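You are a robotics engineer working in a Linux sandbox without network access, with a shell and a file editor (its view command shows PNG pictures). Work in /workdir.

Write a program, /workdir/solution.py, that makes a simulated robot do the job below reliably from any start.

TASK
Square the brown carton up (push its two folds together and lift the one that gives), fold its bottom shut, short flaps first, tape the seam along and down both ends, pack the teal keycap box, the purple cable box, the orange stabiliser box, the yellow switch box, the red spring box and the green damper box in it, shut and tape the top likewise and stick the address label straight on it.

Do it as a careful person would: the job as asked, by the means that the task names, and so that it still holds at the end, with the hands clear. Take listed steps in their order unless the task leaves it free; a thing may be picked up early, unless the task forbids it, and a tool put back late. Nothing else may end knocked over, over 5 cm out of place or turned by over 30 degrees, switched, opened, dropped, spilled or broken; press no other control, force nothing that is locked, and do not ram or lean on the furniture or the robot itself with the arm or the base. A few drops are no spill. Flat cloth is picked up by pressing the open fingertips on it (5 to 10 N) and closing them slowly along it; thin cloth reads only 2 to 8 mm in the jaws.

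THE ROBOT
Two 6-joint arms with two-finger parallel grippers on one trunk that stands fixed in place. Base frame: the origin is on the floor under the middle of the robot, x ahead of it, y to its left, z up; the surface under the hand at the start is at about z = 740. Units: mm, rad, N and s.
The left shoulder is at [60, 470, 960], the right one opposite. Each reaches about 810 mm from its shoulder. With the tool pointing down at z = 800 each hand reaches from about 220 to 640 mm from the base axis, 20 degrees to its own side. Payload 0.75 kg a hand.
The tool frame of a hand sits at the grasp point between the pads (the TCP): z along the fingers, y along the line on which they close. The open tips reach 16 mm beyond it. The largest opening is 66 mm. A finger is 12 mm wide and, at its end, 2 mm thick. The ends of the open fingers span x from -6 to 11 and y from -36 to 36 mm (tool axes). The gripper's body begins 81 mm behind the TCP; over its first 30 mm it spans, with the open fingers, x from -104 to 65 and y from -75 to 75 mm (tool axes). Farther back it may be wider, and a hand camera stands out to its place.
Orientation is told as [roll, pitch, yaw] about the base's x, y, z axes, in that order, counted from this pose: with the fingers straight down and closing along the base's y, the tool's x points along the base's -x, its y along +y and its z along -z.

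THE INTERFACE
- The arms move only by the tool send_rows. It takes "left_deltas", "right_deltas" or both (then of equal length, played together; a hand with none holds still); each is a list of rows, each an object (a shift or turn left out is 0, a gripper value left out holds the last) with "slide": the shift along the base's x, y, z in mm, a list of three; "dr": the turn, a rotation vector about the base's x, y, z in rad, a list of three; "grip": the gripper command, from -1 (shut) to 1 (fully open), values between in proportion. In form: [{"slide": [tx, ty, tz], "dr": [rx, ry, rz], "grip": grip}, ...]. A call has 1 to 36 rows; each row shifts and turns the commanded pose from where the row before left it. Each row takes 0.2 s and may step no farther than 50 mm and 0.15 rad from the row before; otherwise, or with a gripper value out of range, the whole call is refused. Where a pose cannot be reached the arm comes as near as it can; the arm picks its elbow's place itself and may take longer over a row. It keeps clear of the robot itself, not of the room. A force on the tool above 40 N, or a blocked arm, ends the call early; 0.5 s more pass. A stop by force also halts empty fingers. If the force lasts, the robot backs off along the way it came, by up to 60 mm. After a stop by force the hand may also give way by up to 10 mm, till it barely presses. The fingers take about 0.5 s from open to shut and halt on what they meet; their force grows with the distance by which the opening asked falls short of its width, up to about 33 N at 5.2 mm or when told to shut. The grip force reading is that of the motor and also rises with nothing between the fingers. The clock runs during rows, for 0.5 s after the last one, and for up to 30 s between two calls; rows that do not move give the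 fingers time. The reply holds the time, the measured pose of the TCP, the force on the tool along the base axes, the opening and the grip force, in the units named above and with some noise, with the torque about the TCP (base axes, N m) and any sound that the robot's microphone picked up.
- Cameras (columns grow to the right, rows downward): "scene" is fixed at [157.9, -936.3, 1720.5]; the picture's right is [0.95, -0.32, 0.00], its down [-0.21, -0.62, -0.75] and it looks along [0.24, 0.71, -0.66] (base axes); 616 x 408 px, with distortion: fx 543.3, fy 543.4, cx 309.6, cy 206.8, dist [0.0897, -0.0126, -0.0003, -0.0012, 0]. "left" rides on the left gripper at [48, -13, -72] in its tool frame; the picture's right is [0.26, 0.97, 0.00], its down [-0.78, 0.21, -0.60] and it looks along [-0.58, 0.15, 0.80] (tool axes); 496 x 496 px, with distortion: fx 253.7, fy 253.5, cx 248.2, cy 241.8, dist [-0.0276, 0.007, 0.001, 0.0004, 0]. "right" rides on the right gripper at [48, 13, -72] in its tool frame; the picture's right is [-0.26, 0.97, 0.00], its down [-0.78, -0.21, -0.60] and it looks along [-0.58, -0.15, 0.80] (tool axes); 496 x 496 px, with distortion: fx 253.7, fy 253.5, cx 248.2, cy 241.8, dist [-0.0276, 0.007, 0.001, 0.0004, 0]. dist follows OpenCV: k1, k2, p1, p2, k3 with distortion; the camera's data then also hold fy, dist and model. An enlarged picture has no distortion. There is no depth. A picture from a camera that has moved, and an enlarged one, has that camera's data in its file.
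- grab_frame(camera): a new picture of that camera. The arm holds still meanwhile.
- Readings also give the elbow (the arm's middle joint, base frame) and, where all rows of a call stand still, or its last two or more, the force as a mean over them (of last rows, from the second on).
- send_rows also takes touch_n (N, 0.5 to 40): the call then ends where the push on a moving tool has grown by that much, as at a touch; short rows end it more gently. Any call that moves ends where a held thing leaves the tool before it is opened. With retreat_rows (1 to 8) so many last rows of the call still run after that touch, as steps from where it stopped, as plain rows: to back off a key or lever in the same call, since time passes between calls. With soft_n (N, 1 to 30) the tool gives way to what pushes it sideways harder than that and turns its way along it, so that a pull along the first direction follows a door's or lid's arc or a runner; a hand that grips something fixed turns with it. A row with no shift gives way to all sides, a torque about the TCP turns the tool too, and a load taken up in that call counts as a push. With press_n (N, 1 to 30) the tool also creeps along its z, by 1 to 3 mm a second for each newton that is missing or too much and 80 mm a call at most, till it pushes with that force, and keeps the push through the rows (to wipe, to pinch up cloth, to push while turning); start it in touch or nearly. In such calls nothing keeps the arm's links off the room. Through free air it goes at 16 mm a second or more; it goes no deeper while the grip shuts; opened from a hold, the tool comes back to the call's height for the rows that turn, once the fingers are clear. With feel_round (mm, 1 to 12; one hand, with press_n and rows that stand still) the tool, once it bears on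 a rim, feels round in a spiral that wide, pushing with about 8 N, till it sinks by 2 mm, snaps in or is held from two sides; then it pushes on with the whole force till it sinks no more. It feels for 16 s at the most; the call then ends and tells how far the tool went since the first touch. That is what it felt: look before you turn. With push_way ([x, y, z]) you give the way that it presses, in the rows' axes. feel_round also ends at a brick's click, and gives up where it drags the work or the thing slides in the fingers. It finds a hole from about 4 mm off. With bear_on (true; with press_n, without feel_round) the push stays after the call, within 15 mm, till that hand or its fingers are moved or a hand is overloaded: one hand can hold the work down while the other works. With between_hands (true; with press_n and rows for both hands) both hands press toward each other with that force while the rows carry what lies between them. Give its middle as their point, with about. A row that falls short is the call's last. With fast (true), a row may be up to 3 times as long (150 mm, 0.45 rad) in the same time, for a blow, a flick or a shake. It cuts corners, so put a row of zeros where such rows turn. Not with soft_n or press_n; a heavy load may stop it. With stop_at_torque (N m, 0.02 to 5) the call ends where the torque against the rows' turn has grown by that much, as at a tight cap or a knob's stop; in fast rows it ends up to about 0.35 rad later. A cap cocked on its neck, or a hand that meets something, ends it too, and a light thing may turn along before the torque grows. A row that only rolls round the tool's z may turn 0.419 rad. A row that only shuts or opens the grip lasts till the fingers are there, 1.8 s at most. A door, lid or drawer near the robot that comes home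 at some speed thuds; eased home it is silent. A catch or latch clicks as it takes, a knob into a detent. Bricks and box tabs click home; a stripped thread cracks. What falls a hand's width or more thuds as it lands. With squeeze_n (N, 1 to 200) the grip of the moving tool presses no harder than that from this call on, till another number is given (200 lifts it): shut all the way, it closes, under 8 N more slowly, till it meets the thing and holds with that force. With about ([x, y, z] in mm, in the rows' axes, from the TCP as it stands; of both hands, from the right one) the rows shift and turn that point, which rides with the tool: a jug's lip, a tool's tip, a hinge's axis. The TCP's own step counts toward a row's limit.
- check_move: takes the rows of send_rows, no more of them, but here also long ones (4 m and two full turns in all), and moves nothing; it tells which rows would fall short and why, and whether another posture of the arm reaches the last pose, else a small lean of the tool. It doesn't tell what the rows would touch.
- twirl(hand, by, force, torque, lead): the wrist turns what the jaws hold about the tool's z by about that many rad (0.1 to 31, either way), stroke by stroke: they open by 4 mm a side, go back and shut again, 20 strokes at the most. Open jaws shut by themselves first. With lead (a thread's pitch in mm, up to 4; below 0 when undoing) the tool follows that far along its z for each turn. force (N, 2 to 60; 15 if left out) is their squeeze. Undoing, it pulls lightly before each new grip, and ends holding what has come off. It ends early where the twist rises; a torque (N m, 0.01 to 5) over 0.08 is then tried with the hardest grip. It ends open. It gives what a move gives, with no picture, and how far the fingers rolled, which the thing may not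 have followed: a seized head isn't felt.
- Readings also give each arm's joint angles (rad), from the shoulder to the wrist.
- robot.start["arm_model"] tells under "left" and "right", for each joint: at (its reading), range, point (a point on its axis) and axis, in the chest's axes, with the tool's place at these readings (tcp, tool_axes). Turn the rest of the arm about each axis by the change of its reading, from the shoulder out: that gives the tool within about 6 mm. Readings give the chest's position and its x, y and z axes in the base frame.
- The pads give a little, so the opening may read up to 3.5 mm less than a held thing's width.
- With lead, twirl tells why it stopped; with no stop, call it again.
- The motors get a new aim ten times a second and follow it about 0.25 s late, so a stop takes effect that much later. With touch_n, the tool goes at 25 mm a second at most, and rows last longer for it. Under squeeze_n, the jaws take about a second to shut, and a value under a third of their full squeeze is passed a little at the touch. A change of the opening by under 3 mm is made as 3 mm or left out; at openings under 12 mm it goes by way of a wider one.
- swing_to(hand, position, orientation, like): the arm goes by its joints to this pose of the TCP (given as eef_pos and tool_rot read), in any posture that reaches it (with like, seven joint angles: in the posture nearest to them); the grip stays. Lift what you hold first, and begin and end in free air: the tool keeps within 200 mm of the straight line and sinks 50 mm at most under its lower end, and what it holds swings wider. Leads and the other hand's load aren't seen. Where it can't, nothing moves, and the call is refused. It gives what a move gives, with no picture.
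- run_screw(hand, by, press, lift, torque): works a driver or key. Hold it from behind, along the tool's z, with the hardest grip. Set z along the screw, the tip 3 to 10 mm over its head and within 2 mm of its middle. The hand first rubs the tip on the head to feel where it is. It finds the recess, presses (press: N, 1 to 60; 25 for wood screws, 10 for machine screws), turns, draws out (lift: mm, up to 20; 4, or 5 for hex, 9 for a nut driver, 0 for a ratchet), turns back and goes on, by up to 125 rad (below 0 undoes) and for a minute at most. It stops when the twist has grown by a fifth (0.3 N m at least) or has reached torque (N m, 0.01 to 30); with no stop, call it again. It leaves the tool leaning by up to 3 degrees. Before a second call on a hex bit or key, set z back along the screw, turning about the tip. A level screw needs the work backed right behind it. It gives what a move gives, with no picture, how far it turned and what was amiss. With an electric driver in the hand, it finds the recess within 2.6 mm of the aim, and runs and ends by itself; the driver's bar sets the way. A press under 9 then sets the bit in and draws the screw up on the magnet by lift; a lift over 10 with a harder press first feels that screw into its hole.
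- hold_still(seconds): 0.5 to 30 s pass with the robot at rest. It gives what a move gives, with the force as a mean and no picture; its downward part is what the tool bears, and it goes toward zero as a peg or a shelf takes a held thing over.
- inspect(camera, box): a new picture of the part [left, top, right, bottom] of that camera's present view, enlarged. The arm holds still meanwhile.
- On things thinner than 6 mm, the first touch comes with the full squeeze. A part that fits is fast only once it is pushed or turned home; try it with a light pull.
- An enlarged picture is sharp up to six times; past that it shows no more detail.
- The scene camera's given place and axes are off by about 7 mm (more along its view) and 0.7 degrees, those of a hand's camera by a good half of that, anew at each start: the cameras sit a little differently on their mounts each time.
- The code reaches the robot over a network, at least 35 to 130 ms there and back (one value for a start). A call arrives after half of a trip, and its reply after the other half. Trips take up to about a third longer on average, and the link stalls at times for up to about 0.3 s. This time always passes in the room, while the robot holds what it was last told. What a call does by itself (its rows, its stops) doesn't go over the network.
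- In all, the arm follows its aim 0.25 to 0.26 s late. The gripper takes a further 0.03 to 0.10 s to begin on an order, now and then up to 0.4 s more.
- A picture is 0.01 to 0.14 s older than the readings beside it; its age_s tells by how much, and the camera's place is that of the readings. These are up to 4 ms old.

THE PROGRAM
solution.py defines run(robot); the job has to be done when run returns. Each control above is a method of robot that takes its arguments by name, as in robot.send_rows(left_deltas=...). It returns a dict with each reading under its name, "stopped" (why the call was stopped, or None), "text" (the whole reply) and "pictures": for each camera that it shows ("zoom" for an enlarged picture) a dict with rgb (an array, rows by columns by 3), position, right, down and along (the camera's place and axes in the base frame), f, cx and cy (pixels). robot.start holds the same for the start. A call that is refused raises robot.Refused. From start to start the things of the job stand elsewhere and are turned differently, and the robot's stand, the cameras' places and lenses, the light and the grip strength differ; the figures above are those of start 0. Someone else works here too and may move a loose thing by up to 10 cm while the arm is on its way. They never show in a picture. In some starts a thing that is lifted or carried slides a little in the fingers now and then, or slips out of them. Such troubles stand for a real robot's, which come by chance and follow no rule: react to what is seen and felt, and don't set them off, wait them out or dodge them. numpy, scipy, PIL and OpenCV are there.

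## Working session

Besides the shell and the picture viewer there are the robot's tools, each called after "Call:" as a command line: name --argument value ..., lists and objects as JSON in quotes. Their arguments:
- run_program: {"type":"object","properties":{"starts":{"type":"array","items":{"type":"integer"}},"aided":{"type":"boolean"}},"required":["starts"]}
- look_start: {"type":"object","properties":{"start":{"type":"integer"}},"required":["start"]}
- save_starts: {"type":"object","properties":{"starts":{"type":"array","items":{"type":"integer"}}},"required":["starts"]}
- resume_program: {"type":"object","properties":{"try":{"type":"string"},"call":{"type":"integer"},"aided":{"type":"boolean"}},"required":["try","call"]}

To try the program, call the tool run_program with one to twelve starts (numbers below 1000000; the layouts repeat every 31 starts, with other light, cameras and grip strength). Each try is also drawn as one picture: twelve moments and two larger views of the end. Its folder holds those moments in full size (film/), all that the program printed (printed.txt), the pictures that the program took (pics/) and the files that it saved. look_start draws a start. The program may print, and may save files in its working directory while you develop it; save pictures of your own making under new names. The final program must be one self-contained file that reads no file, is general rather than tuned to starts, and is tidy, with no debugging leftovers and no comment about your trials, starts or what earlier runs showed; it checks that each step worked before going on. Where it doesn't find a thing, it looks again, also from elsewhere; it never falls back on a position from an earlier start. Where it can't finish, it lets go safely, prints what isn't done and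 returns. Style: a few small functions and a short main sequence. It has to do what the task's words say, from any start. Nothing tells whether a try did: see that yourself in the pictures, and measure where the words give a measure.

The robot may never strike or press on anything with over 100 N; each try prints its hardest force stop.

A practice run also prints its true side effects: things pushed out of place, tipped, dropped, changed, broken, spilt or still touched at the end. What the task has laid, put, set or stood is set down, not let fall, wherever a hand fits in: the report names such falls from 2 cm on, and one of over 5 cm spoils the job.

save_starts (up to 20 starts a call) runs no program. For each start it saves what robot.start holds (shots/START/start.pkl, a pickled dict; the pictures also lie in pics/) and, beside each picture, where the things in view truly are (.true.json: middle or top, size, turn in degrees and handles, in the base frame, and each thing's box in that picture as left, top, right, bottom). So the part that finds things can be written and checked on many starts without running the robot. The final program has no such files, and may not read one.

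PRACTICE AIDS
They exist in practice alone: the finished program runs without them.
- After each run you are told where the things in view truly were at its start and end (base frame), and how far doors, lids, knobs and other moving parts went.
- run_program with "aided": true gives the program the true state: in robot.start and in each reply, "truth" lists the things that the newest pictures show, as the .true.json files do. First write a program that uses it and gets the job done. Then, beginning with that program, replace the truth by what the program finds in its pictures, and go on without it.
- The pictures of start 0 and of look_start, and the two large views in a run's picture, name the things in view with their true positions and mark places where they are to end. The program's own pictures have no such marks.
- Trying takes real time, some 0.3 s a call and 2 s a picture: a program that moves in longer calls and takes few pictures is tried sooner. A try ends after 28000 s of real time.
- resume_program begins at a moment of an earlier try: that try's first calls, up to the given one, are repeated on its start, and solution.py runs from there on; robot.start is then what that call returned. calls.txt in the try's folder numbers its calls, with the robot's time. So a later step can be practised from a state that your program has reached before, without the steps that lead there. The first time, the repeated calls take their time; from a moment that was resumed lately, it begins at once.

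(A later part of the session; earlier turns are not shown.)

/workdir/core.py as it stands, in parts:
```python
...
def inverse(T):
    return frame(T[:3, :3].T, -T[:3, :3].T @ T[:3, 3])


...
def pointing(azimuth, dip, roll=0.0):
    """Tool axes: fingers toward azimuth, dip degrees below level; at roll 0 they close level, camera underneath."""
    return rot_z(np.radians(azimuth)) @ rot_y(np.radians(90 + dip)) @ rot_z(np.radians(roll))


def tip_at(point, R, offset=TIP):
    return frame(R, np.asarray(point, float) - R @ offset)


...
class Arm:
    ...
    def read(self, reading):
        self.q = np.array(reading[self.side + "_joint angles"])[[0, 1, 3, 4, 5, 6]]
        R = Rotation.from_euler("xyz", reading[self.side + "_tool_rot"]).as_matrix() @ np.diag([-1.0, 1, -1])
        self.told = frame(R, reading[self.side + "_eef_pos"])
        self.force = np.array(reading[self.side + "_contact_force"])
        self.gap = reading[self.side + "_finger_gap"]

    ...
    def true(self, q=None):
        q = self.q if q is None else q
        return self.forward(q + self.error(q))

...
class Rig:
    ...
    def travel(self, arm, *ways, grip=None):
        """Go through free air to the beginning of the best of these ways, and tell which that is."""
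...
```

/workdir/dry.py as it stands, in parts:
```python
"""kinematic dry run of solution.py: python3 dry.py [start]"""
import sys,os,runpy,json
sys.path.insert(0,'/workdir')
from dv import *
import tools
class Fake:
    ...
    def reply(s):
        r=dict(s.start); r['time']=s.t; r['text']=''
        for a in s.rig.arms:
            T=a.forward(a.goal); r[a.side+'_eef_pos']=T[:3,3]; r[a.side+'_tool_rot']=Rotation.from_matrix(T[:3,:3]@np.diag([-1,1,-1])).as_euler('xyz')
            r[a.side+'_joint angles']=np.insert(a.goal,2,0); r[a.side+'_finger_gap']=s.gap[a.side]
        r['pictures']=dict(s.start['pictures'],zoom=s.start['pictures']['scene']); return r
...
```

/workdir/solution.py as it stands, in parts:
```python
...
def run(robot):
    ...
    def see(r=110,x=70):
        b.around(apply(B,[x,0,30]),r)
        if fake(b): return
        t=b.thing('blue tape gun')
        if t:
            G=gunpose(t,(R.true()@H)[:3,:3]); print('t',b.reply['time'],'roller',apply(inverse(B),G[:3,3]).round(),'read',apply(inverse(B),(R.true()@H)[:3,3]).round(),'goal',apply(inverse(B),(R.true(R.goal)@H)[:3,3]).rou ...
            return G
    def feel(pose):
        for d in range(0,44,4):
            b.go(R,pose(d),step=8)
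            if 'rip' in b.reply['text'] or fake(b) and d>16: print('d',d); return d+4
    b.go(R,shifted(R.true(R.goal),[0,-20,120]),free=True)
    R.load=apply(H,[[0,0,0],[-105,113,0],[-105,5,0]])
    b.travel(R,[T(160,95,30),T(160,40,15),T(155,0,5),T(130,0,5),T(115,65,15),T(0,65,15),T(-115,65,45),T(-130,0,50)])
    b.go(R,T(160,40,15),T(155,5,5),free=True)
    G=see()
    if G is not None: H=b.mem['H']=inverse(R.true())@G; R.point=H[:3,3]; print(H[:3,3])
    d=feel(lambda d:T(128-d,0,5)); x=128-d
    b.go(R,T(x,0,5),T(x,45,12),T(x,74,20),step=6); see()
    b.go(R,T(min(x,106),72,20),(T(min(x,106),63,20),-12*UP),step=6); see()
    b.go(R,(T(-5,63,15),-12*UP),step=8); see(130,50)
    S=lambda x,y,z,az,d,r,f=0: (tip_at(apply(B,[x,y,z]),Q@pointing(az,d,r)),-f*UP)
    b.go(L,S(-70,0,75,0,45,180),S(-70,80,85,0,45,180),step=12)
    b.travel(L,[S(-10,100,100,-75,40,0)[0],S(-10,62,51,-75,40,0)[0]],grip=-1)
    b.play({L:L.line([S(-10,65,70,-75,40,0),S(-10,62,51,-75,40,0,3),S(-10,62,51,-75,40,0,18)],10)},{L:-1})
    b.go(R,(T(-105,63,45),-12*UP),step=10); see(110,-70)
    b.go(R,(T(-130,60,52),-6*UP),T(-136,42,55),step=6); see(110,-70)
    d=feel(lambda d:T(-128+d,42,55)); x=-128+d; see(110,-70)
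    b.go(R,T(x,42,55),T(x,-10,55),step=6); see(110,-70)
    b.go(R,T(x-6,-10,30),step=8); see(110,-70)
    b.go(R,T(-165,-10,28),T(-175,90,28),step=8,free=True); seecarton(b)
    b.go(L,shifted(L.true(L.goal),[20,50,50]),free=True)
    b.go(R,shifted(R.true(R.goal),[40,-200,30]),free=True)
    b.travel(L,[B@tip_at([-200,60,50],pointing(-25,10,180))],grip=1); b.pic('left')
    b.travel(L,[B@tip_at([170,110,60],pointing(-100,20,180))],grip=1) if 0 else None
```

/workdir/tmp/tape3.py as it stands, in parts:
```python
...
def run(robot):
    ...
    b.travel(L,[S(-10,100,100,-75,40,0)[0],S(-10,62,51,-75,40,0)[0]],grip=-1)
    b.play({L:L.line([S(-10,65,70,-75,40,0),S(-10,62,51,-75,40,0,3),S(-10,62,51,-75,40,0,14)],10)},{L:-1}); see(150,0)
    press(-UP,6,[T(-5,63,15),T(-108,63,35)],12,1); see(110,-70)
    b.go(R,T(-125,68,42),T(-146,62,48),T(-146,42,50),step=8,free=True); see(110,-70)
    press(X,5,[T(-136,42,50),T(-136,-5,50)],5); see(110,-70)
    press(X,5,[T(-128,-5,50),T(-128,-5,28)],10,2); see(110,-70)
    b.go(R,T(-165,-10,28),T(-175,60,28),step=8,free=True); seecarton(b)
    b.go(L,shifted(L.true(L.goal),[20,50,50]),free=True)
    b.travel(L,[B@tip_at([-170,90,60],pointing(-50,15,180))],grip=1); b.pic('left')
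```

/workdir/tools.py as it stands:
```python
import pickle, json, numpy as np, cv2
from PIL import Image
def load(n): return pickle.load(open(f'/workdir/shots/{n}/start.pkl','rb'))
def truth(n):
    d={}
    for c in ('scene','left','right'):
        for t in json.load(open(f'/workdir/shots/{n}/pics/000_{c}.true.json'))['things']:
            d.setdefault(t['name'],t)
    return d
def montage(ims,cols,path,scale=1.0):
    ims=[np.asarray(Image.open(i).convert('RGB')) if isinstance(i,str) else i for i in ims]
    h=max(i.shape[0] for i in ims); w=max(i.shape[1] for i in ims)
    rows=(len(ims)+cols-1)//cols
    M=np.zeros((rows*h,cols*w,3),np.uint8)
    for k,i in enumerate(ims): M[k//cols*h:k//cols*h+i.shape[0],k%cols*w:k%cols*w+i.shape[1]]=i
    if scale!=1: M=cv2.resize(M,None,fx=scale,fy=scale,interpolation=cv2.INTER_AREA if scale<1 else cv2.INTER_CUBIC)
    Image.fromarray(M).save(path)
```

View /workdir/tmp/m.png

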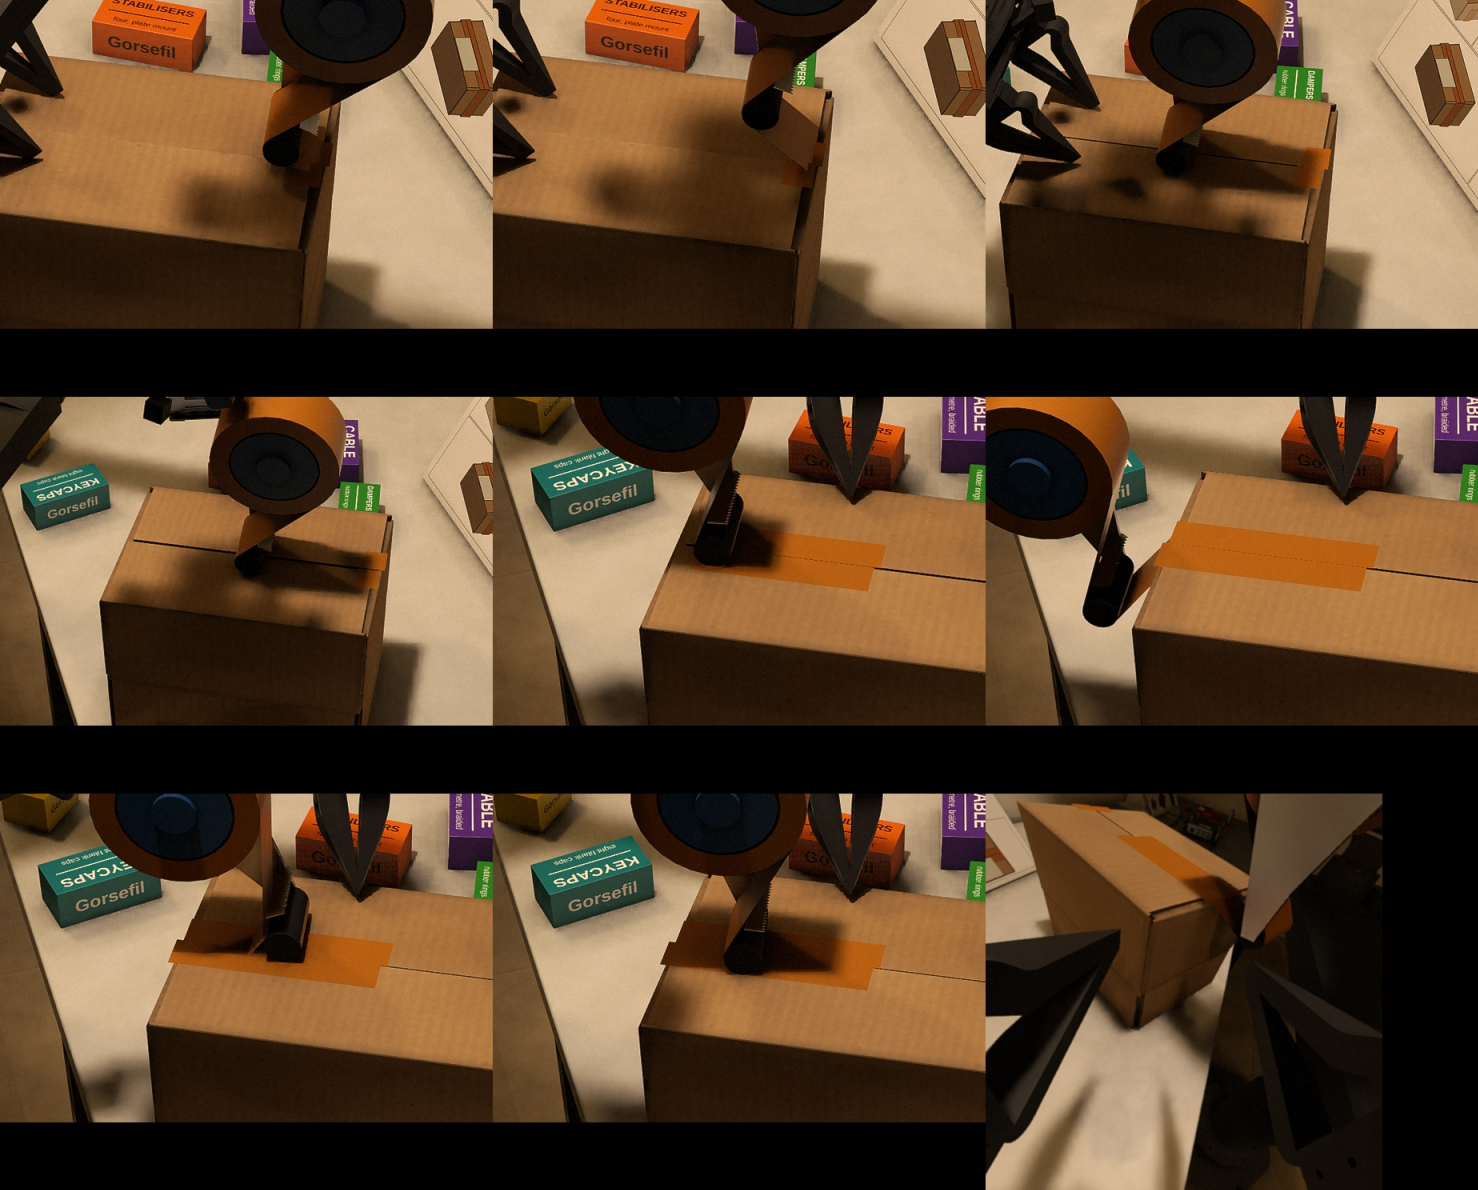

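```bash
cd /workdir; python3 - <<'E'
s=open('solution.py').read()
s=s.replace("'rip' in b.reply['text']","re.search(r'heard:.*rip',b.reply['text'])").replace("from dv import *","from dv import *\nimport re")
s=s.replace("""    G=see()
    if G is not None: H=b.mem['H']=inverse(R.true())@G; R.point=H[:3,3]; print(H[:3,3])
""","""    log=pickle.load(open('/workdir/runs/054_start0/log.pkl','rb')); H=b.mem['H']=pickle.loads(log[max(log)])[2]['H']; R.point=H[:3,3]
    b.go(R,T(145,0,5),free=True); see()
""")
s=s.replace("pointing(-25,10,180))],grip=1)","pointing(-45,15,180))],grip=1)").replace("[-200,60,50]","[-170,90,60]")
s=s.replace("    b.travel(L,[B@tip_at([170,110,60],pointing(-100,20,180))],grip=1) if 0 else None\n","")
open('solution.py','w').write(s)
E
python3 dry.py 2>&1 | tail -4
```

```text
d 20
d 20
dry ok 383.3
last unreachable [ 564.  -98. 1113.] [array([ 37.,  27.,  52.,  -3.,  56., -24.]), array([ 37.,  27.,  52., 177., -56., 156.])] [ 40.  25.  55. 170. -54. 159.]
```

```bash
cd /workdir; ls; cat solution.py
```

```text
__pycache__
core.py
dev.py
dry.py
dv.py
kin.py
mm.py
pics
runs
shots
solution.py
start0
tmp
tools.py
import sys; sys.path.insert(0,'/workdir')
from dv import *
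import re
def run(robot):
    b=Dev(robot,'051'); L,R=b.arms; b.quiet=True
    K,th=seecarton(b); B=upright(b,K); Q=B[:3,:3]; H=b.mem['H']; X=Q[:,0]
    az=np.degrees(np.arctan2(Q[1,0],Q[0,0]))+180
    T=lambda x,z,a: frame(gun_axes(az,a),apply(B,[x,0,z]))@inverse(H)
    def see(r=110,x=70):
        b.around(apply(B,[x,0,30]),r)
        if fake(b): return
        t=b.thing('blue tape gun')
        if t:
            G=gunpose(t,(R.true()@H)[:3,:3]); print('t',b.reply['time'],'roller',apply(inverse(B),G[:3,3]).round(),'read',apply(inverse(B),(R.true()@H)[:3,3]).round(),'goal',apply(inverse(B),(R.true(R.goal)@H)[:3,3]).round(),'lean',np.degrees(np.arcsin(X@G[:3,0])).round(),'F',(Q.T@R.force).round())
            return G
    def feel(pose):
        for d in range(0,44,4):
            b.go(R,pose(d),step=8)
            if re.search(r'heard:.*rip',b.reply['text']) or fake(b) and d>16: print('d',d); return d+4
    b.go(R,shifted(R.true(R.goal),[0,-20,120]),free=True)
    R.load=apply(H,[[0,0,0],[-105,113,0],[-105,5,0]])
    b.travel(R,[T(160,95,30),T(160,40,15),T(155,0,5),T(130,0,5),T(115,65,15),T(0,65,15),T(-115,65,45),T(-130,0,50)])
    b.go(R,T(160,40,15),T(155,5,5),free=True)
    log=pickle.load(open('/workdir/runs/054_start0/log.pkl','rb')); H=b.mem['H']=pickle.loads(log[max(log)])[2]['H']; R.point=H[:3,3]
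    b.go(R,T(145,0,5),free=True); see()
    d=feel(lambda d:T(128-d,0,5)); x=128-d
    b.go(R,T(x,0,5),T(x,45,12),T(x,74,20),step=6); see()
    b.go(R,T(min(x,106),72,20),(T(min(x,106),63,20),-12*UP),step=6); see()
    b.go(R,(T(-5,63,15),-12*UP),step=8); see(130,50)
    S=lambda x,y,z,az,d,r,f=0: (tip_at(apply(B,[x,y,z]),Q@pointing(az,d,r)),-f*UP)
    b.go(L,S(-70,0,75,0,45,180),S(-70,80,85,0,45,180),step=12)
    b.travel(L,[S(-10,100,100,-75,40,0)[0],S(-10,62,51,-75,40,0)[0]],grip=-1)
    b.play({L:L.line([S(-10,65,70,-75,40,0),S(-10,62,51,-75,40,0,3),S(-10,62,51,-75,40,0,18)],10)},{L:-1})
    b.go(R,(T(-105,63,45),-12*UP),step=10); see(110,-70)
    b.go(R,(T(-130,60,52),-6*UP),T(-136,42,55),step=6); see(110,-70)
    d=feel(lambda d:T(-128+d,42,55)); x=-128+d; see(110,-70)
    b.go(R,T(x,42,55),T(x,-10,55),step=6); see(110,-70)
    b.go(R,T(x-6,-10,30),step=8); see(110,-70)
    b.go(R,T(-165,-10,28),T(-175,90,28),step=8,free=True); seecarton(b)
    b.go(L,shifted(L.true(L.goal),[20,50,50]),free=True)
    b.go(R,shifted(R.true(R.goal),[40,-200,30]),free=True)
    b.travel(L,[B@tip_at([-170,90,60],pointing(-45,15,180))],grip=1); b.pic('left')
```

```bash
cd /workdir; cat core.py; cat dv.py
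```

```text
import numpy as np
import cv2
from scipy.optimize import least_squares
from scipy.spatial.transform import Rotation

TABLE = 740.0
UP = np.array([0.0, 0.0, 1.0])
TIP = np.array([2.5, 0.0, 16.0])          # middle of the shut fingertips, tool axes
LIMITS = np.array([[-3.05, 3.05], [-1.81, 1.22], [0.04, 3.10], [-3.05, 3.05], [-1.83, 2.19], [-3.05, 3.05]])
STIFFNESS = np.array([157.0, 280, 400, 76, 170, 40]) * 1000          # N mm a radian
LIMP = np.array([0, 3.0, 1.85, 8.3, 4.6, 0]) / 1e6                   # radians of sag for each N mm of the arm's weight
UPPER_ARM, FOREARM, HAND = np.array([59.55, 0.0, 300.0]), 300.0, 199.8
SHELF = ((255, 785), (130, 850))          # how far ahead and how high the robot's own frame reaches
HULL = np.array([[2, y, z] for y in (-38, 0, 38) for z in (16, -35)] + [[x, y, -95] for x in (-30, 30) for y in (-80, 80)]
                + [[x, y, z] for x in (-104, 0, 65) for y in (-35, 35) for z in (-81, -140)], float)     # outline of a hand


class Failed(Exception):
    """A step that did not work."""


# ---------------------------------------------------------------- geometry

def vec(*values):
    return np.array(values, float)


def unit(v):
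    return np.asarray(v, float) / np.linalg.norm(v)


def turn(v):
    return cv2.Rodrigues(np.asarray(v, float).reshape(3, 1))[0]


def turn_of(R):
    return Rotation.from_matrix(R).as_rotvec()


def about(axis, degrees):
    return turn(unit(axis) * np.radians(degrees))


def rot_y(a):
    c, s = np.cos(a), np.sin(a)
    return np.array([[c, 0, s], [0, 1, 0], [-s, 0, c]])


def rot_z(a):
    c, s = np.cos(a), np.sin(a)
    return np.array([[c, -s, 0], [s, c, 0], [0, 0, 1]])


def frame(R=np.eye(3), p=(0, 0, 0)):
    T = np.eye(4)
    T[:3, :3], T[:3, 3] = R, p
    return T


def inverse(T):
    return frame(T[:3, :3].T, -T[:3, :3].T @ T[:3, 3])


def apply(T, points):
    return np.asarray(points, float) @ T[:3, :3].T + T[:3, 3]


def shifted(T, v):
    return frame(T[:3, :3], T[:3, 3] + v)


def blend(A, B, t):
    return frame(turn(t * turn_of(B[:3, :3] @ A[:3, :3].T)) @ A[:3, :3], A[:3, 3] + t * (B[:3, 3] - A[:3, 3]))


def pointing(azimuth, dip, roll=0.0):
    """Tool axes: fingers toward azimuth, dip degrees below level; at roll 0 they close level, camera underneath."""
    return rot_z(np.radians(azimuth)) @ rot_y(np.radians(90 + dip)) @ rot_z(np.radians(roll))


def tip_at(point, R, offset=TIP):
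    return frame(R, np.asarray(point, float) - R @ offset)


# ---------------------------------------------------------------- the arms

class Arm:
    """One arm: its kinematics, how they err, and where it was last told to be."""

    def __init__(self, side, reading):
        self.side, self.sign = side, -1 if side == "left" else 1
        self.shoulder = vec(60, -470 * self.sign, 960)
        self.offsets = np.zeros(6)
        self.lag = np.zeros(6)
        self.point, self.load, self.weight, self.centre = TIP, np.zeros((0, 3)), 0.0, np.zeros(3)
        self.read(reading)
        self.anchor()

    def read(self, reading):
        self.q = np.array(reading[self.side + "_joint angles"])[[0, 1, 3, 4, 5, 6]]
        R = Rotation.from_euler("xyz", reading[self.side + "_tool_rot"]).as_matrix() @ np.diag([-1.0, 1, -1])
        self.told = frame(R, reading[self.side + "_eef_pos"])
        self.force = np.array(reading[self.side + "_contact_force"])
        self.gap = reading[self.side + "_finger_gap"]

    def anchor(self):
        """Take the present place as the one that was asked for; only right while nothing is pressed on."""
        self.goal, self.push = self.q.copy(), np.zeros(3)
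        self.sent = self.q + self.give(self.q, self.push)[0]
        self.aim = self.forward(self.sent + self.lag)

    def chain(self, q):
        """The joints' axes, a point on each, and the tool's pose."""
        waist = rot_z(self.sign * q[0])
        upper = waist @ rot_y(q[1])
        fore = upper @ rot_y(q[2]) @ rot_z(self.sign * q[3])
        hand = fore @ rot_y(q[4]) @ rot_z(self.sign * q[5])
        elbow = self.shoulder + upper @ UPPER_ARM
        wrist = elbow + FOREARM * fore[:, 2]
        axes = np.array([self.sign * UP, waist[:, 1], waist[:, 1], self.sign * fore[:, 2], fore[:, 1], self.sign * hand[:, 2]])
        return axes, np.array([self.shoulder, self.shoulder, elbow, wrist, wrist, wrist]), frame(hand, wrist + HAND * hand[:, 2])

    def forward(self, q):
        return self.chain(q)[2]

    def torques(self, q, push):
        """What the joints must give to bear the arm itself, and to bear its load and push with this force."""
        axes, pivots, T = self.chain(q)
        places = np.array([pivots[2], pivots[3], T[:3, 3], apply(T, self.centre), apply(T, self.point)])
        forces = np.r_[np.outer([8.2, 9.5, 4.4, self.weight], UP), [push]]
        each = np.einsum("jk,ijk->ij", axes, np.cross(places[:, None] - pivots, forces[:, None]))
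        each[0, 2:] = 0
        return each[:3].sum(axis=0), each[3:].sum(axis=0)

    def solutions(self, T):
        """Joint angles for a pose, with the wrist bent either way."""
        d = T[:3, 3] - HAND * T[:3, 2] - self.shoulder
        upper, crank = np.linalg.norm(UPPER_ARM), np.arctan2(UPPER_ARM[0], UPPER_ARM[2])
        c = (d @ d - upper ** 2 - FOREARM ** 2) / (2 * upper * FOREARM)
        if abs(c) > 0.995:
            return []
        bend, waist = np.arccos(c), np.arctan2(d[1], d[0])
        lean = np.arctan2(np.hypot(d[0], d[1]), d[2]) - np.arctan2(FOREARM * np.sin(bend), upper + FOREARM * c)
        M = (rot_z(waist) @ rot_y(lean + bend)).T @ T[:3, :3]
        return [vec(self.sign * waist, lean - crank, bend + crank, self.sign * np.arctan2(f * M[1, 2], f * M[0, 2]),
                    f * np.arccos(np.clip(M[2, 2], -1, 1)), self.sign * np.arctan2(f * M[2, 1], -f * M[2, 0]))
                for f in (1, -1)]

    def error(self, q):
        return self.offsets

    def true(self, q=None):
        q = self.q if q is None else q
        return self.forward(q + self.error(q))

    def postures(self, T, near=None):
        """Readings at which the tool truly is at T: all there are, or only the one that follows on near."""
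        found = [q - self.error(q - self.error(q)) for q in self.solutions(T)]
        if near is not None and found:
            for q in found:
                q[[3, 5]] += 2 * np.pi * np.round((near - q)[[3, 5]] / (2 * np.pi))
            found = [min(found, key=lambda q: np.abs(q - near).sum())]
        return [q for q in found if (q > LIMITS[:, 0]).all() and (q < LIMITS[:, 1]).all()]

    def outline(self, q):
        """Points on the hand, on what it holds and round the forearm."""
        _, pivots, T = self.chain(q)
        forearm = np.linspace(pivots[3], pivots[2], 4)[:, None] + 35 * np.r_[np.eye(3), -np.eye(3)]
        return np.r_[apply(T, np.r_[HULL, self.load]), forearm.reshape(-1, 3)]

    def give(self, q, push):
        """How far the soft joints yield to weight and push, and how far each trails its command by friction."""
        own, other = self.torques(q, push)
        return LIMP * own + other / STIFFNESS, vec(2.6, 8.5 + 0.0015 * abs(own[1] + other[1]), 5.5, 3, 5, 1.6) / 1000

    def row(self, state):
        """The row that brings the joints to state[:6] and the push to state[6:], with their trailing made up for."""
        self.goal, self.push = state[:6], state[6:]
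        extra, limit = self.give(self.goal, self.push)
        q = self.goal + extra
        self.lag = np.clip(self.lag + 10 * (q - self.sent), -limit, limit)
        aim, last = self.forward(np.clip(q + self.lag, *LIMITS.T)), self.aim
        slide, dr = aim[:3, 3] - last[:3, 3], turn_of(aim[:3, :3] @ last[:3, :3].T)
        slide, dr = slide * min(1, 49 / max(np.linalg.norm(slide), 1e-9)), dr * min(1, 0.148 / max(np.linalg.norm(dr), 1e-9))
        self.sent, self.aim = q, frame(turn(dr) @ last[:3, :3], last[:3, 3] + slide)
        return {"slide": slide.tolist(), "dr": dr.tolist()}

    def line(self, poses, step=20.0, start=None):
        """States along straight lines through the poses, one for each row. A pose may come as (pose, push)."""
        state = np.r_[self.goal, self.push] if start is None else start
        q, pushed, path = state[:6], state[6:], []
        last = self.true(q)
        for pose in poses:
            T, push = (pose[0], np.asarray(pose[1], float)) if isinstance(pose, tuple) else (pose, np.zeros(3))
            n = int(max(np.linalg.norm(T[:3, 3] - last[:3, 3]) / step, np.linalg.norm(push - pushed) / step,
                        np.linalg.norm(turn_of(T[:3, :3] @ last[:3, :3].T)) / min(0.11, step / 150))) + 1
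            for t in np.arange(1, n + 1) / n:
                found = self.postures(blend(last, T, t), q)
                if not found:
                    raise Failed(f"the {self.side} arm cannot reach {np.round(T[:3, 3])}")
                q = found[0]
                path.append(np.r_[q, pushed + t * (push - pushed)])
            last, pushed = T, push
        return path

    def best(self, *ways):
        """Of several ways through poses, the one that suits the arm best: its number and the posture to begin it in."""
        options = []
        for number, poses in enumerate(ways):
            for q in self.postures(poses[0]):
                try:
                    path = np.array([q] + [state[:6] for state in self.line(poses, 25, np.r_[q, 0, 0, 0])])
                except Failed:
                    continue
                slack = np.minimum(path - LIMITS[:, 0], LIMITS[:, 1] - path).min()
                cost = 6 * np.abs(np.diff(path, axis=0)).max() + 8 * max(0, 0.25 - slack) + 0.1 * np.abs(q - self.goal).sum()
                options.append((cost + 0.3 * number / len(ways), number, q))
        if not options:
            raise Failed(f"the {self.side} arm cannot reach {np.round(ways[0][-1][:3, 3])}")
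        return min(options, key=lambda option: option[0])[1:]

    def sweep(self, *postures):
        """States on the way through postures, each joint turning evenly."""
        path = []
        for a, b in zip((self.goal,) + postures, postures):
            poses = [self.forward(q) for q in np.linspace(a, b, 9)]
            pace = max(max(np.linalg.norm(A[:3, 3] - B[:3, 3]) / 36, np.linalg.norm(turn_of(A[:3, :3] @ B[:3, :3].T)) / 0.12)
                       for A, B in zip(poses, poses[1:]))
            n = int(max(8 * pace, np.abs(b - a).max() / 0.14)) + 1
            path += [np.r_[q, 0, 0, 0] for q in np.linspace(a, b, n + 1)[1:]]
        return path


class Rig:
    """The robot with its two arms."""

    def __init__(self, robot):
        self.robot = robot
        self.left, self.right = Arm("left", robot.start), Arm("right", robot.start)
        self.arms = (self.left, self.right)
        self.reply, self.obstacles = robot.start, {}

    def send(self, rows, **options):
        self.reply = self.robot.send_rows(**{arm.side + "_deltas": r for arm, r in rows.items()}, **options)
        for arm in self.arms:
            arm.read(self.reply)
        cut = self.reply["stopped"] or "out of reach" in self.reply["text"]
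        if cut:
            for arm in rows:
                arm.anchor()
                arm.aim = arm.told
        return not cut

    def play(self, paths, grips=None, free=False, **options):
        """Play joint paths together, the shorter one slowed down. False if the motion was cut short."""
        n = max(map(len, paths.values()))
        times = np.r_[np.arange(1, n), n - 0.4, n - 0.1, n] / n          # easing off keeps the soft joints from overshooting
        for arm, path in paths.items():
            knots = np.array([np.r_[arm.goal, arm.push]] + list(path))
            paths[arm] = np.array([np.interp(times * len(path), np.arange(len(knots)), k) for k in knots.T]).T
        for i in range(0, len(times), 36):
            rows = {arm: [arm.row(q) for q in path[i:i + 36]] for arm, path in paths.items()}
            for arm, grip in (grips or {}).items():
                rows[arm][0]["grip"] = grip
            if not self.send(rows, **options):
                return False
        if free:
            for arm in paths:
                arm.anchor()
        return True

    def go(self, arm, *poses, step=20.0, **options):
        return self.play({arm: arm.line(poses, step)}, **options)

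    def clearance(self, arm, q):
        """How far the arm in this posture keeps from the table, the things on it, the trunk and the other arm."""
        points, other = arm.outline(q), self.arms[arm is self.left]
        gaps = [points[:, 2].min() - TABLE, *[np.maximum(points[:, 0] - x, points[:, 2] - z).min() for x, z in SHELF],
                np.linalg.norm(points[:, None] - other.outline(other.goal), axis=2).min() - 45]
        for T, half in self.obstacles.values():
            gaps.append((np.abs(apply(inverse(T), points)) - half).max(axis=1).min())
        return min(gaps)

    def way(self, arm, q):
        """A path to the posture q that keeps clear of everything, if need be by way of raised postures."""
        a = arm.goal

        def raised(p, share, waist=None):
            return np.r_[p[0] if waist is None else waist, p[1:3] + share * (vec(-0.45, 1.85) - p[1:3]), p[3:]]

        detours = [()] + [vias for share in (0.25, 0.5, 1.0) for vias in (
            (raised((a + q) / 2, share),), (raised(q, share),), (raised(a, share),), (raised(a, share), raised(q, share)))]
        detours.append((raised(a, 1), raised(a, 1, 0.2), raised(q, 1, 0.2), raised(q, 1)))
        ends, best = [self.clearance(arm, p) for p in (a, q)], (-np.inf, None)
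        for vias in detours:
            path = arm.sweep(*vias, q)
            spare = min(self.clearance(arm, state[:6]) - min(35, ends[0] - 4 + 4 * i, ends[1] - 4 + 4 * (len(path) - i - 1))
                        for i, state in enumerate(path))
            best = max(best, (spare, path), key=lambda option: option[0])
            if spare >= 0:
                break
        if best[0] < -25:
            raise Failed(f"the {arm.side} arm finds no clear way")
        return best[1]

    def travel(self, arm, *ways, grip=None):
        """Go through free air to the beginning of the best of these ways, and tell which that is."""
        number, q = arm.best(*ways)
        for _ in range(3):
            self.play({arm: self.way(arm, q)}, None if grip is None else {arm: grip}, free=True)
            if np.abs(arm.q - q).max() < 0.35:
                return number
            arm.anchor()
        raise Failed(f"the {arm.side} arm did not get to its place")

    def settle(self, arm, T):
        """Take up what is left of the way to T, in free air."""
        arm.anchor()
        return self.go(arm, T, free=True)

    def grip(self, arm, value, **options):
        self.send({arm: [{"grip": value}]}, **options)
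        return arm.gap
"""development helpers: logging, resuming, pictures"""
import pickle, glob, copy, os
from core import *
from dev import project, rays, onplane
np.set_printoptions(precision=2,suppress=True,linewidth=200)
D=np.radians
class Dev(Rig):
    quiet=False
    def __init__(s,robot,src=None):
        s.log={}
        if src:
            s.robot=robot
            log=pickle.load(open(glob.glob('/workdir/runs/'+src+'*')[0]+'/log.pkl','rb')); now=robot.start.get('time')
            t=max(k for k in log if k<=now+.55) if now is not None else max(log)
            s.left,s.right,s.mem=pickle.loads(log[t]); s.arms=(s.left,s.right); s.log={k:v for k,v in log.items() if k<=t}; print('resumed at',t,now); s.reply=robot.start
            for a in s.arms:
                if not hasattr(a,'push'): a.push=np.zeros(3); a.sent=a.goal.copy(); a.point=TIP
                if not hasattr(a,'load'): a.load=np.zeros((0,3))
                if not hasattr(a,'weight'): a.weight=0.; a.centre=np.zeros(3); a.sent=a.goal+a.give(a.goal,a.push)[0]
            s.obstacles=s.mem.setdefault('obstacles',{})
        else:
            super().__init__(robot); s.mem={'scene':{k:v for k,v in robot.start['pictures']['scene'].items() if k!='rgb'},'obstacles':s.obstacles}
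        s.truth=robot.start.get('truth')
    def save(s):
        s.log[s.reply['time']]=pickle.dumps((s.left,s.right,s.mem)); pickle.dump(s.log,open('log.pkl','wb'))
    def send(s,rows,**o):
        ok=super().send(rows,**o)
        for l in s.reply['text'].split('\n'):
            if l and not l.startswith(('left_','right_','time','chest','left joints','right joints','stops so')): print('   >>',l[:110])
        s.save(); return ok
    def play(s,paths,grips=None,free=False,**o):
        want={a:a.true(p[-1][:6]) for a,p in paths.items()}
        ok=super().play(paths,grips,free,**o); s.save()
        if not s.quiet:
            for a in paths: s.show(a,want[a])
        return ok
    def show(s,a,W=None):
        T=a.true(); W=a.true(a.goal) if W is None else W
        print(f"t{s.reply['time']} {a.side[0]} tip",apply(T,TIP).round(0),'err',(apply(T,TIP)-apply(W,TIP)).round(0),'F',a.force.round(0),'gap',a.gap)
    def pic(s,c,tag=None):
        r=s.robot.grab_frame(camera=c); return s._got(r,c,tag)
    def _got(s,r,c,tag):
        p=r['pictures'][c]; s.truth=r.get('truth')
        if tag: pickle.dump(dict(pic=p,q={a.side:a.q for a in s.arms},truth=s.truth),open(tag+'.pkl','wb'))
        return p
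    def zoom(s,c,box,tag=None): return s._got(s.robot.inspect(camera=c,box=[int(b) for b in box]),'zoom',tag)
    def around(s,X,r,tag=None):
        p=s.mem['scene']; u=project(p,X); k=r*p['f']/((np.array(X)-p['position'])@p['along'])
        return s.zoom('scene',[max(0,u[0]-1.5*k),max(0,u[1]-k),min(615,u[0]+1.5*k),min(407,u[1]+k)],tag)
    def thing(s,name): return next((t for t in s.truth or [] if t['name']==name),None)
    def state(s,names=('brown carton',)):
        o=[]
        for t in s.truth or []:
            if 'now' in t: o.append(''.join(w[0] for w in t['name'].split()[2:])+'=%d'%t['now'])
            elif t['name'] in names: o.append(f"{t['name'].split()[-1]} {[int(v) for v in t['centre']]} yaw {t.get('yaw')} tilt {t.get('tilt')}")
        print('    ',' '.join(sorted(o)))
    def wait(s,t): s.robot.hold_still(seconds=t)
GUN_C=np.array([141.5,-50.5,0])   # roller centre in the truth frame of the gun
def gunpose(t,guess):
    """frame at the roller's centre from a truth entry"""
    def res(v):
        Q=turn(v)@guess
        return np.r_[Q@[-93.4,-17,0]-(np.array(t['handles'][0])-t['centre']),
                     (np.degrees(np.arccos(abs(Q[2,2])))-min(t['tilt'],180-t['tilt']))*1.5,
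                     1.5*np.hypot(*Q[:2,0])*((np.degrees(np.arctan2(Q[1,0],Q[0,0]))-t['yaw']+180)%360-180),v*3]
    Q=turn(least_squares(res,np.zeros(3)).x)@guess
    return frame(Q,np.array(t['centre'])+Q@GUN_C)
def gun_axes(az,a):
    """gun upright, drawn toward azimuth az, handle leaning a degrees that way"""
    return rot_z(D(az+90))@about([1,0,0],a)@rot_y(D(90))
H60=pointing(0,90).T@rot_y(D(60))
def gun_now(b,arm,show=True):
    t=b.thing('blue tape gun')
    if not t: return None
    G=gunpose(t,arm.true()[:3,:3]@H60); H=inverse(arm.true())@G
    if show: print('   roller',G[:3,3].round(0),'in tool',H[:3,3].round(0),np.degrees(turn_of(H[:3,:3]@H60.T)).round(0))
    return H

def cartonpose(truth,guess=None):
    """frame at the middle of the tube (x to the top end, y to the left fold, z from front to back wall), and the walls' angle"""
    E={t['name'][13:]:t for t in truth if t['name'].startswith('brown carton')}
    def model(v):
        th=v[6]; e=vec(0,-np.cos(th),np.sin(th)); A=vec(0,115,0)-80*e; B=vec(0,-115,0)-80*e; C=B+160*e; Dd=A+160*e; X=vec(1,0,0); n=vec(0,np.sin(th),np.cos(th))
        P={'':((A+B)/2-1.5*UP,None),'left wall':(Dd,-X),'back wall':(C,-X),'right wall':(B,-X)}
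        for end,s in (('bottom',-1),('top',1)):
            P[f'front {end} flap']=((A+B)/2+48*s*X,vec(0,-s,0)); P[f'back {end} flap']=((C+Dd)/2+48*s*X,vec(0,s,0))
            P[f'left {end} flap']=((A+Dd)/2+44*s*X,-s*e); P[f'right {end} flap']=((B+C)/2+44*s*X,s*e)
        return P
    def res(v,G):
        Q=turn(v[:3])@G; P=model(v); r=[]
        for k,t in E.items():
            if k in P:
                r+=list(Q@P[k][0]+v[3:6]-t.get('pivot',t.get('centre')))
                if P[k][1] is not None: r+=list(60*(Q@P[k][1]-t['axis']))
                if k in('left wall','right wall'): r.append(2*(np.degrees(v[6])-t['now']))
                if k=='back wall': r.append(2*(np.degrees(v[6])-179.5+t['now']))
        return np.r_[r,v[:3]*.1,(v[6]-np.pi/2)*.1]
    c=np.mean([t.get('centre',t.get('top')) for t in E.values()],0)
    fits=[(least_squares(res,np.r_[0,0,0,c,1.2],args=(G,)),G) for G in (np.eye(3),rot_y(np.pi/2),rot_y(-np.pi/2),rot_z(np.pi)@rot_y(np.pi/2),rot_z(np.pi)@rot_y(-np.pi/2))]
    f,G=min(fits,key=lambda x:x[0].cost); v=f.x
    return frame(turn(v[:3])@G,v[3:6]),np.degrees(v[6]),np.sqrt(2*f.cost/len(f.fun))
def seecarton(b,cam='scene',show=True):
    if fake(b): return b.mem['K'],b.mem['th']
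    b.pic(cam); K,th,e=cartonpose(b.truth); K=b.mem['K']=K; b.mem['th']=th; b.obstacles['carton']=(K,vec(130,118+80*abs(np.cos(D(th))),3+80*np.sin(D(th))))
    if show:
        fl=' '.join(sorted(''.join(w[0] for w in t['name'].split()[2:4])+'=%d'%t['now'] for t in b.truth if t['name'].endswith('flap')))
        print('    K',K[:3,3].round(0),'top',K[:3,0].round(2),'left az %.0f'%np.degrees(np.arctan2(K[1,1],K[0,1])),'th %.0f e%.1f'%(th,e),fl)
    b.save(); return K,th
def fake(b): return b.robot.__class__.__name__=='Fake'
def axes(z,y):
    y=unit(y); z=unit(z-y*(y@z)); return np.column_stack([np.cross(y,z),y,z])
def standing(K):
    """level frame on the table under the standing carton: y toward the robot's left along the seam"""
    y=K[:3,1]*np.sign(K[1,1]); a=np.arctan2(y[1],y[0])-np.pi/2
    return frame(rot_z(a),[K[0,3],K[1,3],0]),np.degrees(a)
def upright(b,K):
    a=np.arctan2(K[1,2],K[0,2])%np.pi-np.pi/2; B=frame(rot_z(a),[K[0,3],K[1,3],K[2,3]]); b.mem['B']=B; return B
def onflap(B,long,s,f,r,off,along=0):
    """point at radius r on a flap folded f degrees, off its outer face"""
    f=D(f); h,z=(80,48) if long else (115,44); u=s*(h-r*np.sin(f)+off*np.cos(f)); z+=r*np.cos(f)+off*np.sin(f)
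    return apply(B,[along,u,z] if long else [u,along,z])
def _box(lo,hi,d=12):
    g=np.stack(np.meshgrid(*[np.linspace(a,b,max(2,int((b-a)/d)+1)) for a,b in zip(lo,hi)],indexing='ij'),-1).reshape(-1,3)
    return g[((g==lo)|(g==hi)).any(1)]
BODY=np.r_[_box((-28,-78,-110),(28,78,-81)),_box((-30,-35,-200),(30,35,-110)),_box((-104,-30,-140),(-30,30,-81)),_box((30,-25,-95),(65,25,-68))]
def fingers(gap=0):
    return np.array([[x*(6+.22*(16-z))+2.5,s*(gap/2+t*(2+.25*(16-z))),z] for z in np.linspace(16,-75,14) for x in (-1,0,1) for s in (-1,1) for t in (0,1)])
def apart(TL,TR,gl=0,gr=0):
    from scipy.spatial import cKDTree
    return cKDTree(apply(TL,np.r_[BODY,fingers(gl)])).query(apply(TR,np.r_[BODY,fingers(gr)]))[0].min()
def flapgap(B,pts,long,s,f):
    """distance of points from a flap"""
    o=onflap(B,long,s,f,0,1.5); u=unit(onflap(B,long,s,f,1,1.5)-o); w=B[:3,0 if long else 1]; n=np.cross(u,w); d=pts-o
    return np.linalg.norm([np.maximum(abs(d@u-41)-41,0),np.maximum(abs(d@w)-(115 if long else 78),0),d@n],axis=0).min()
```

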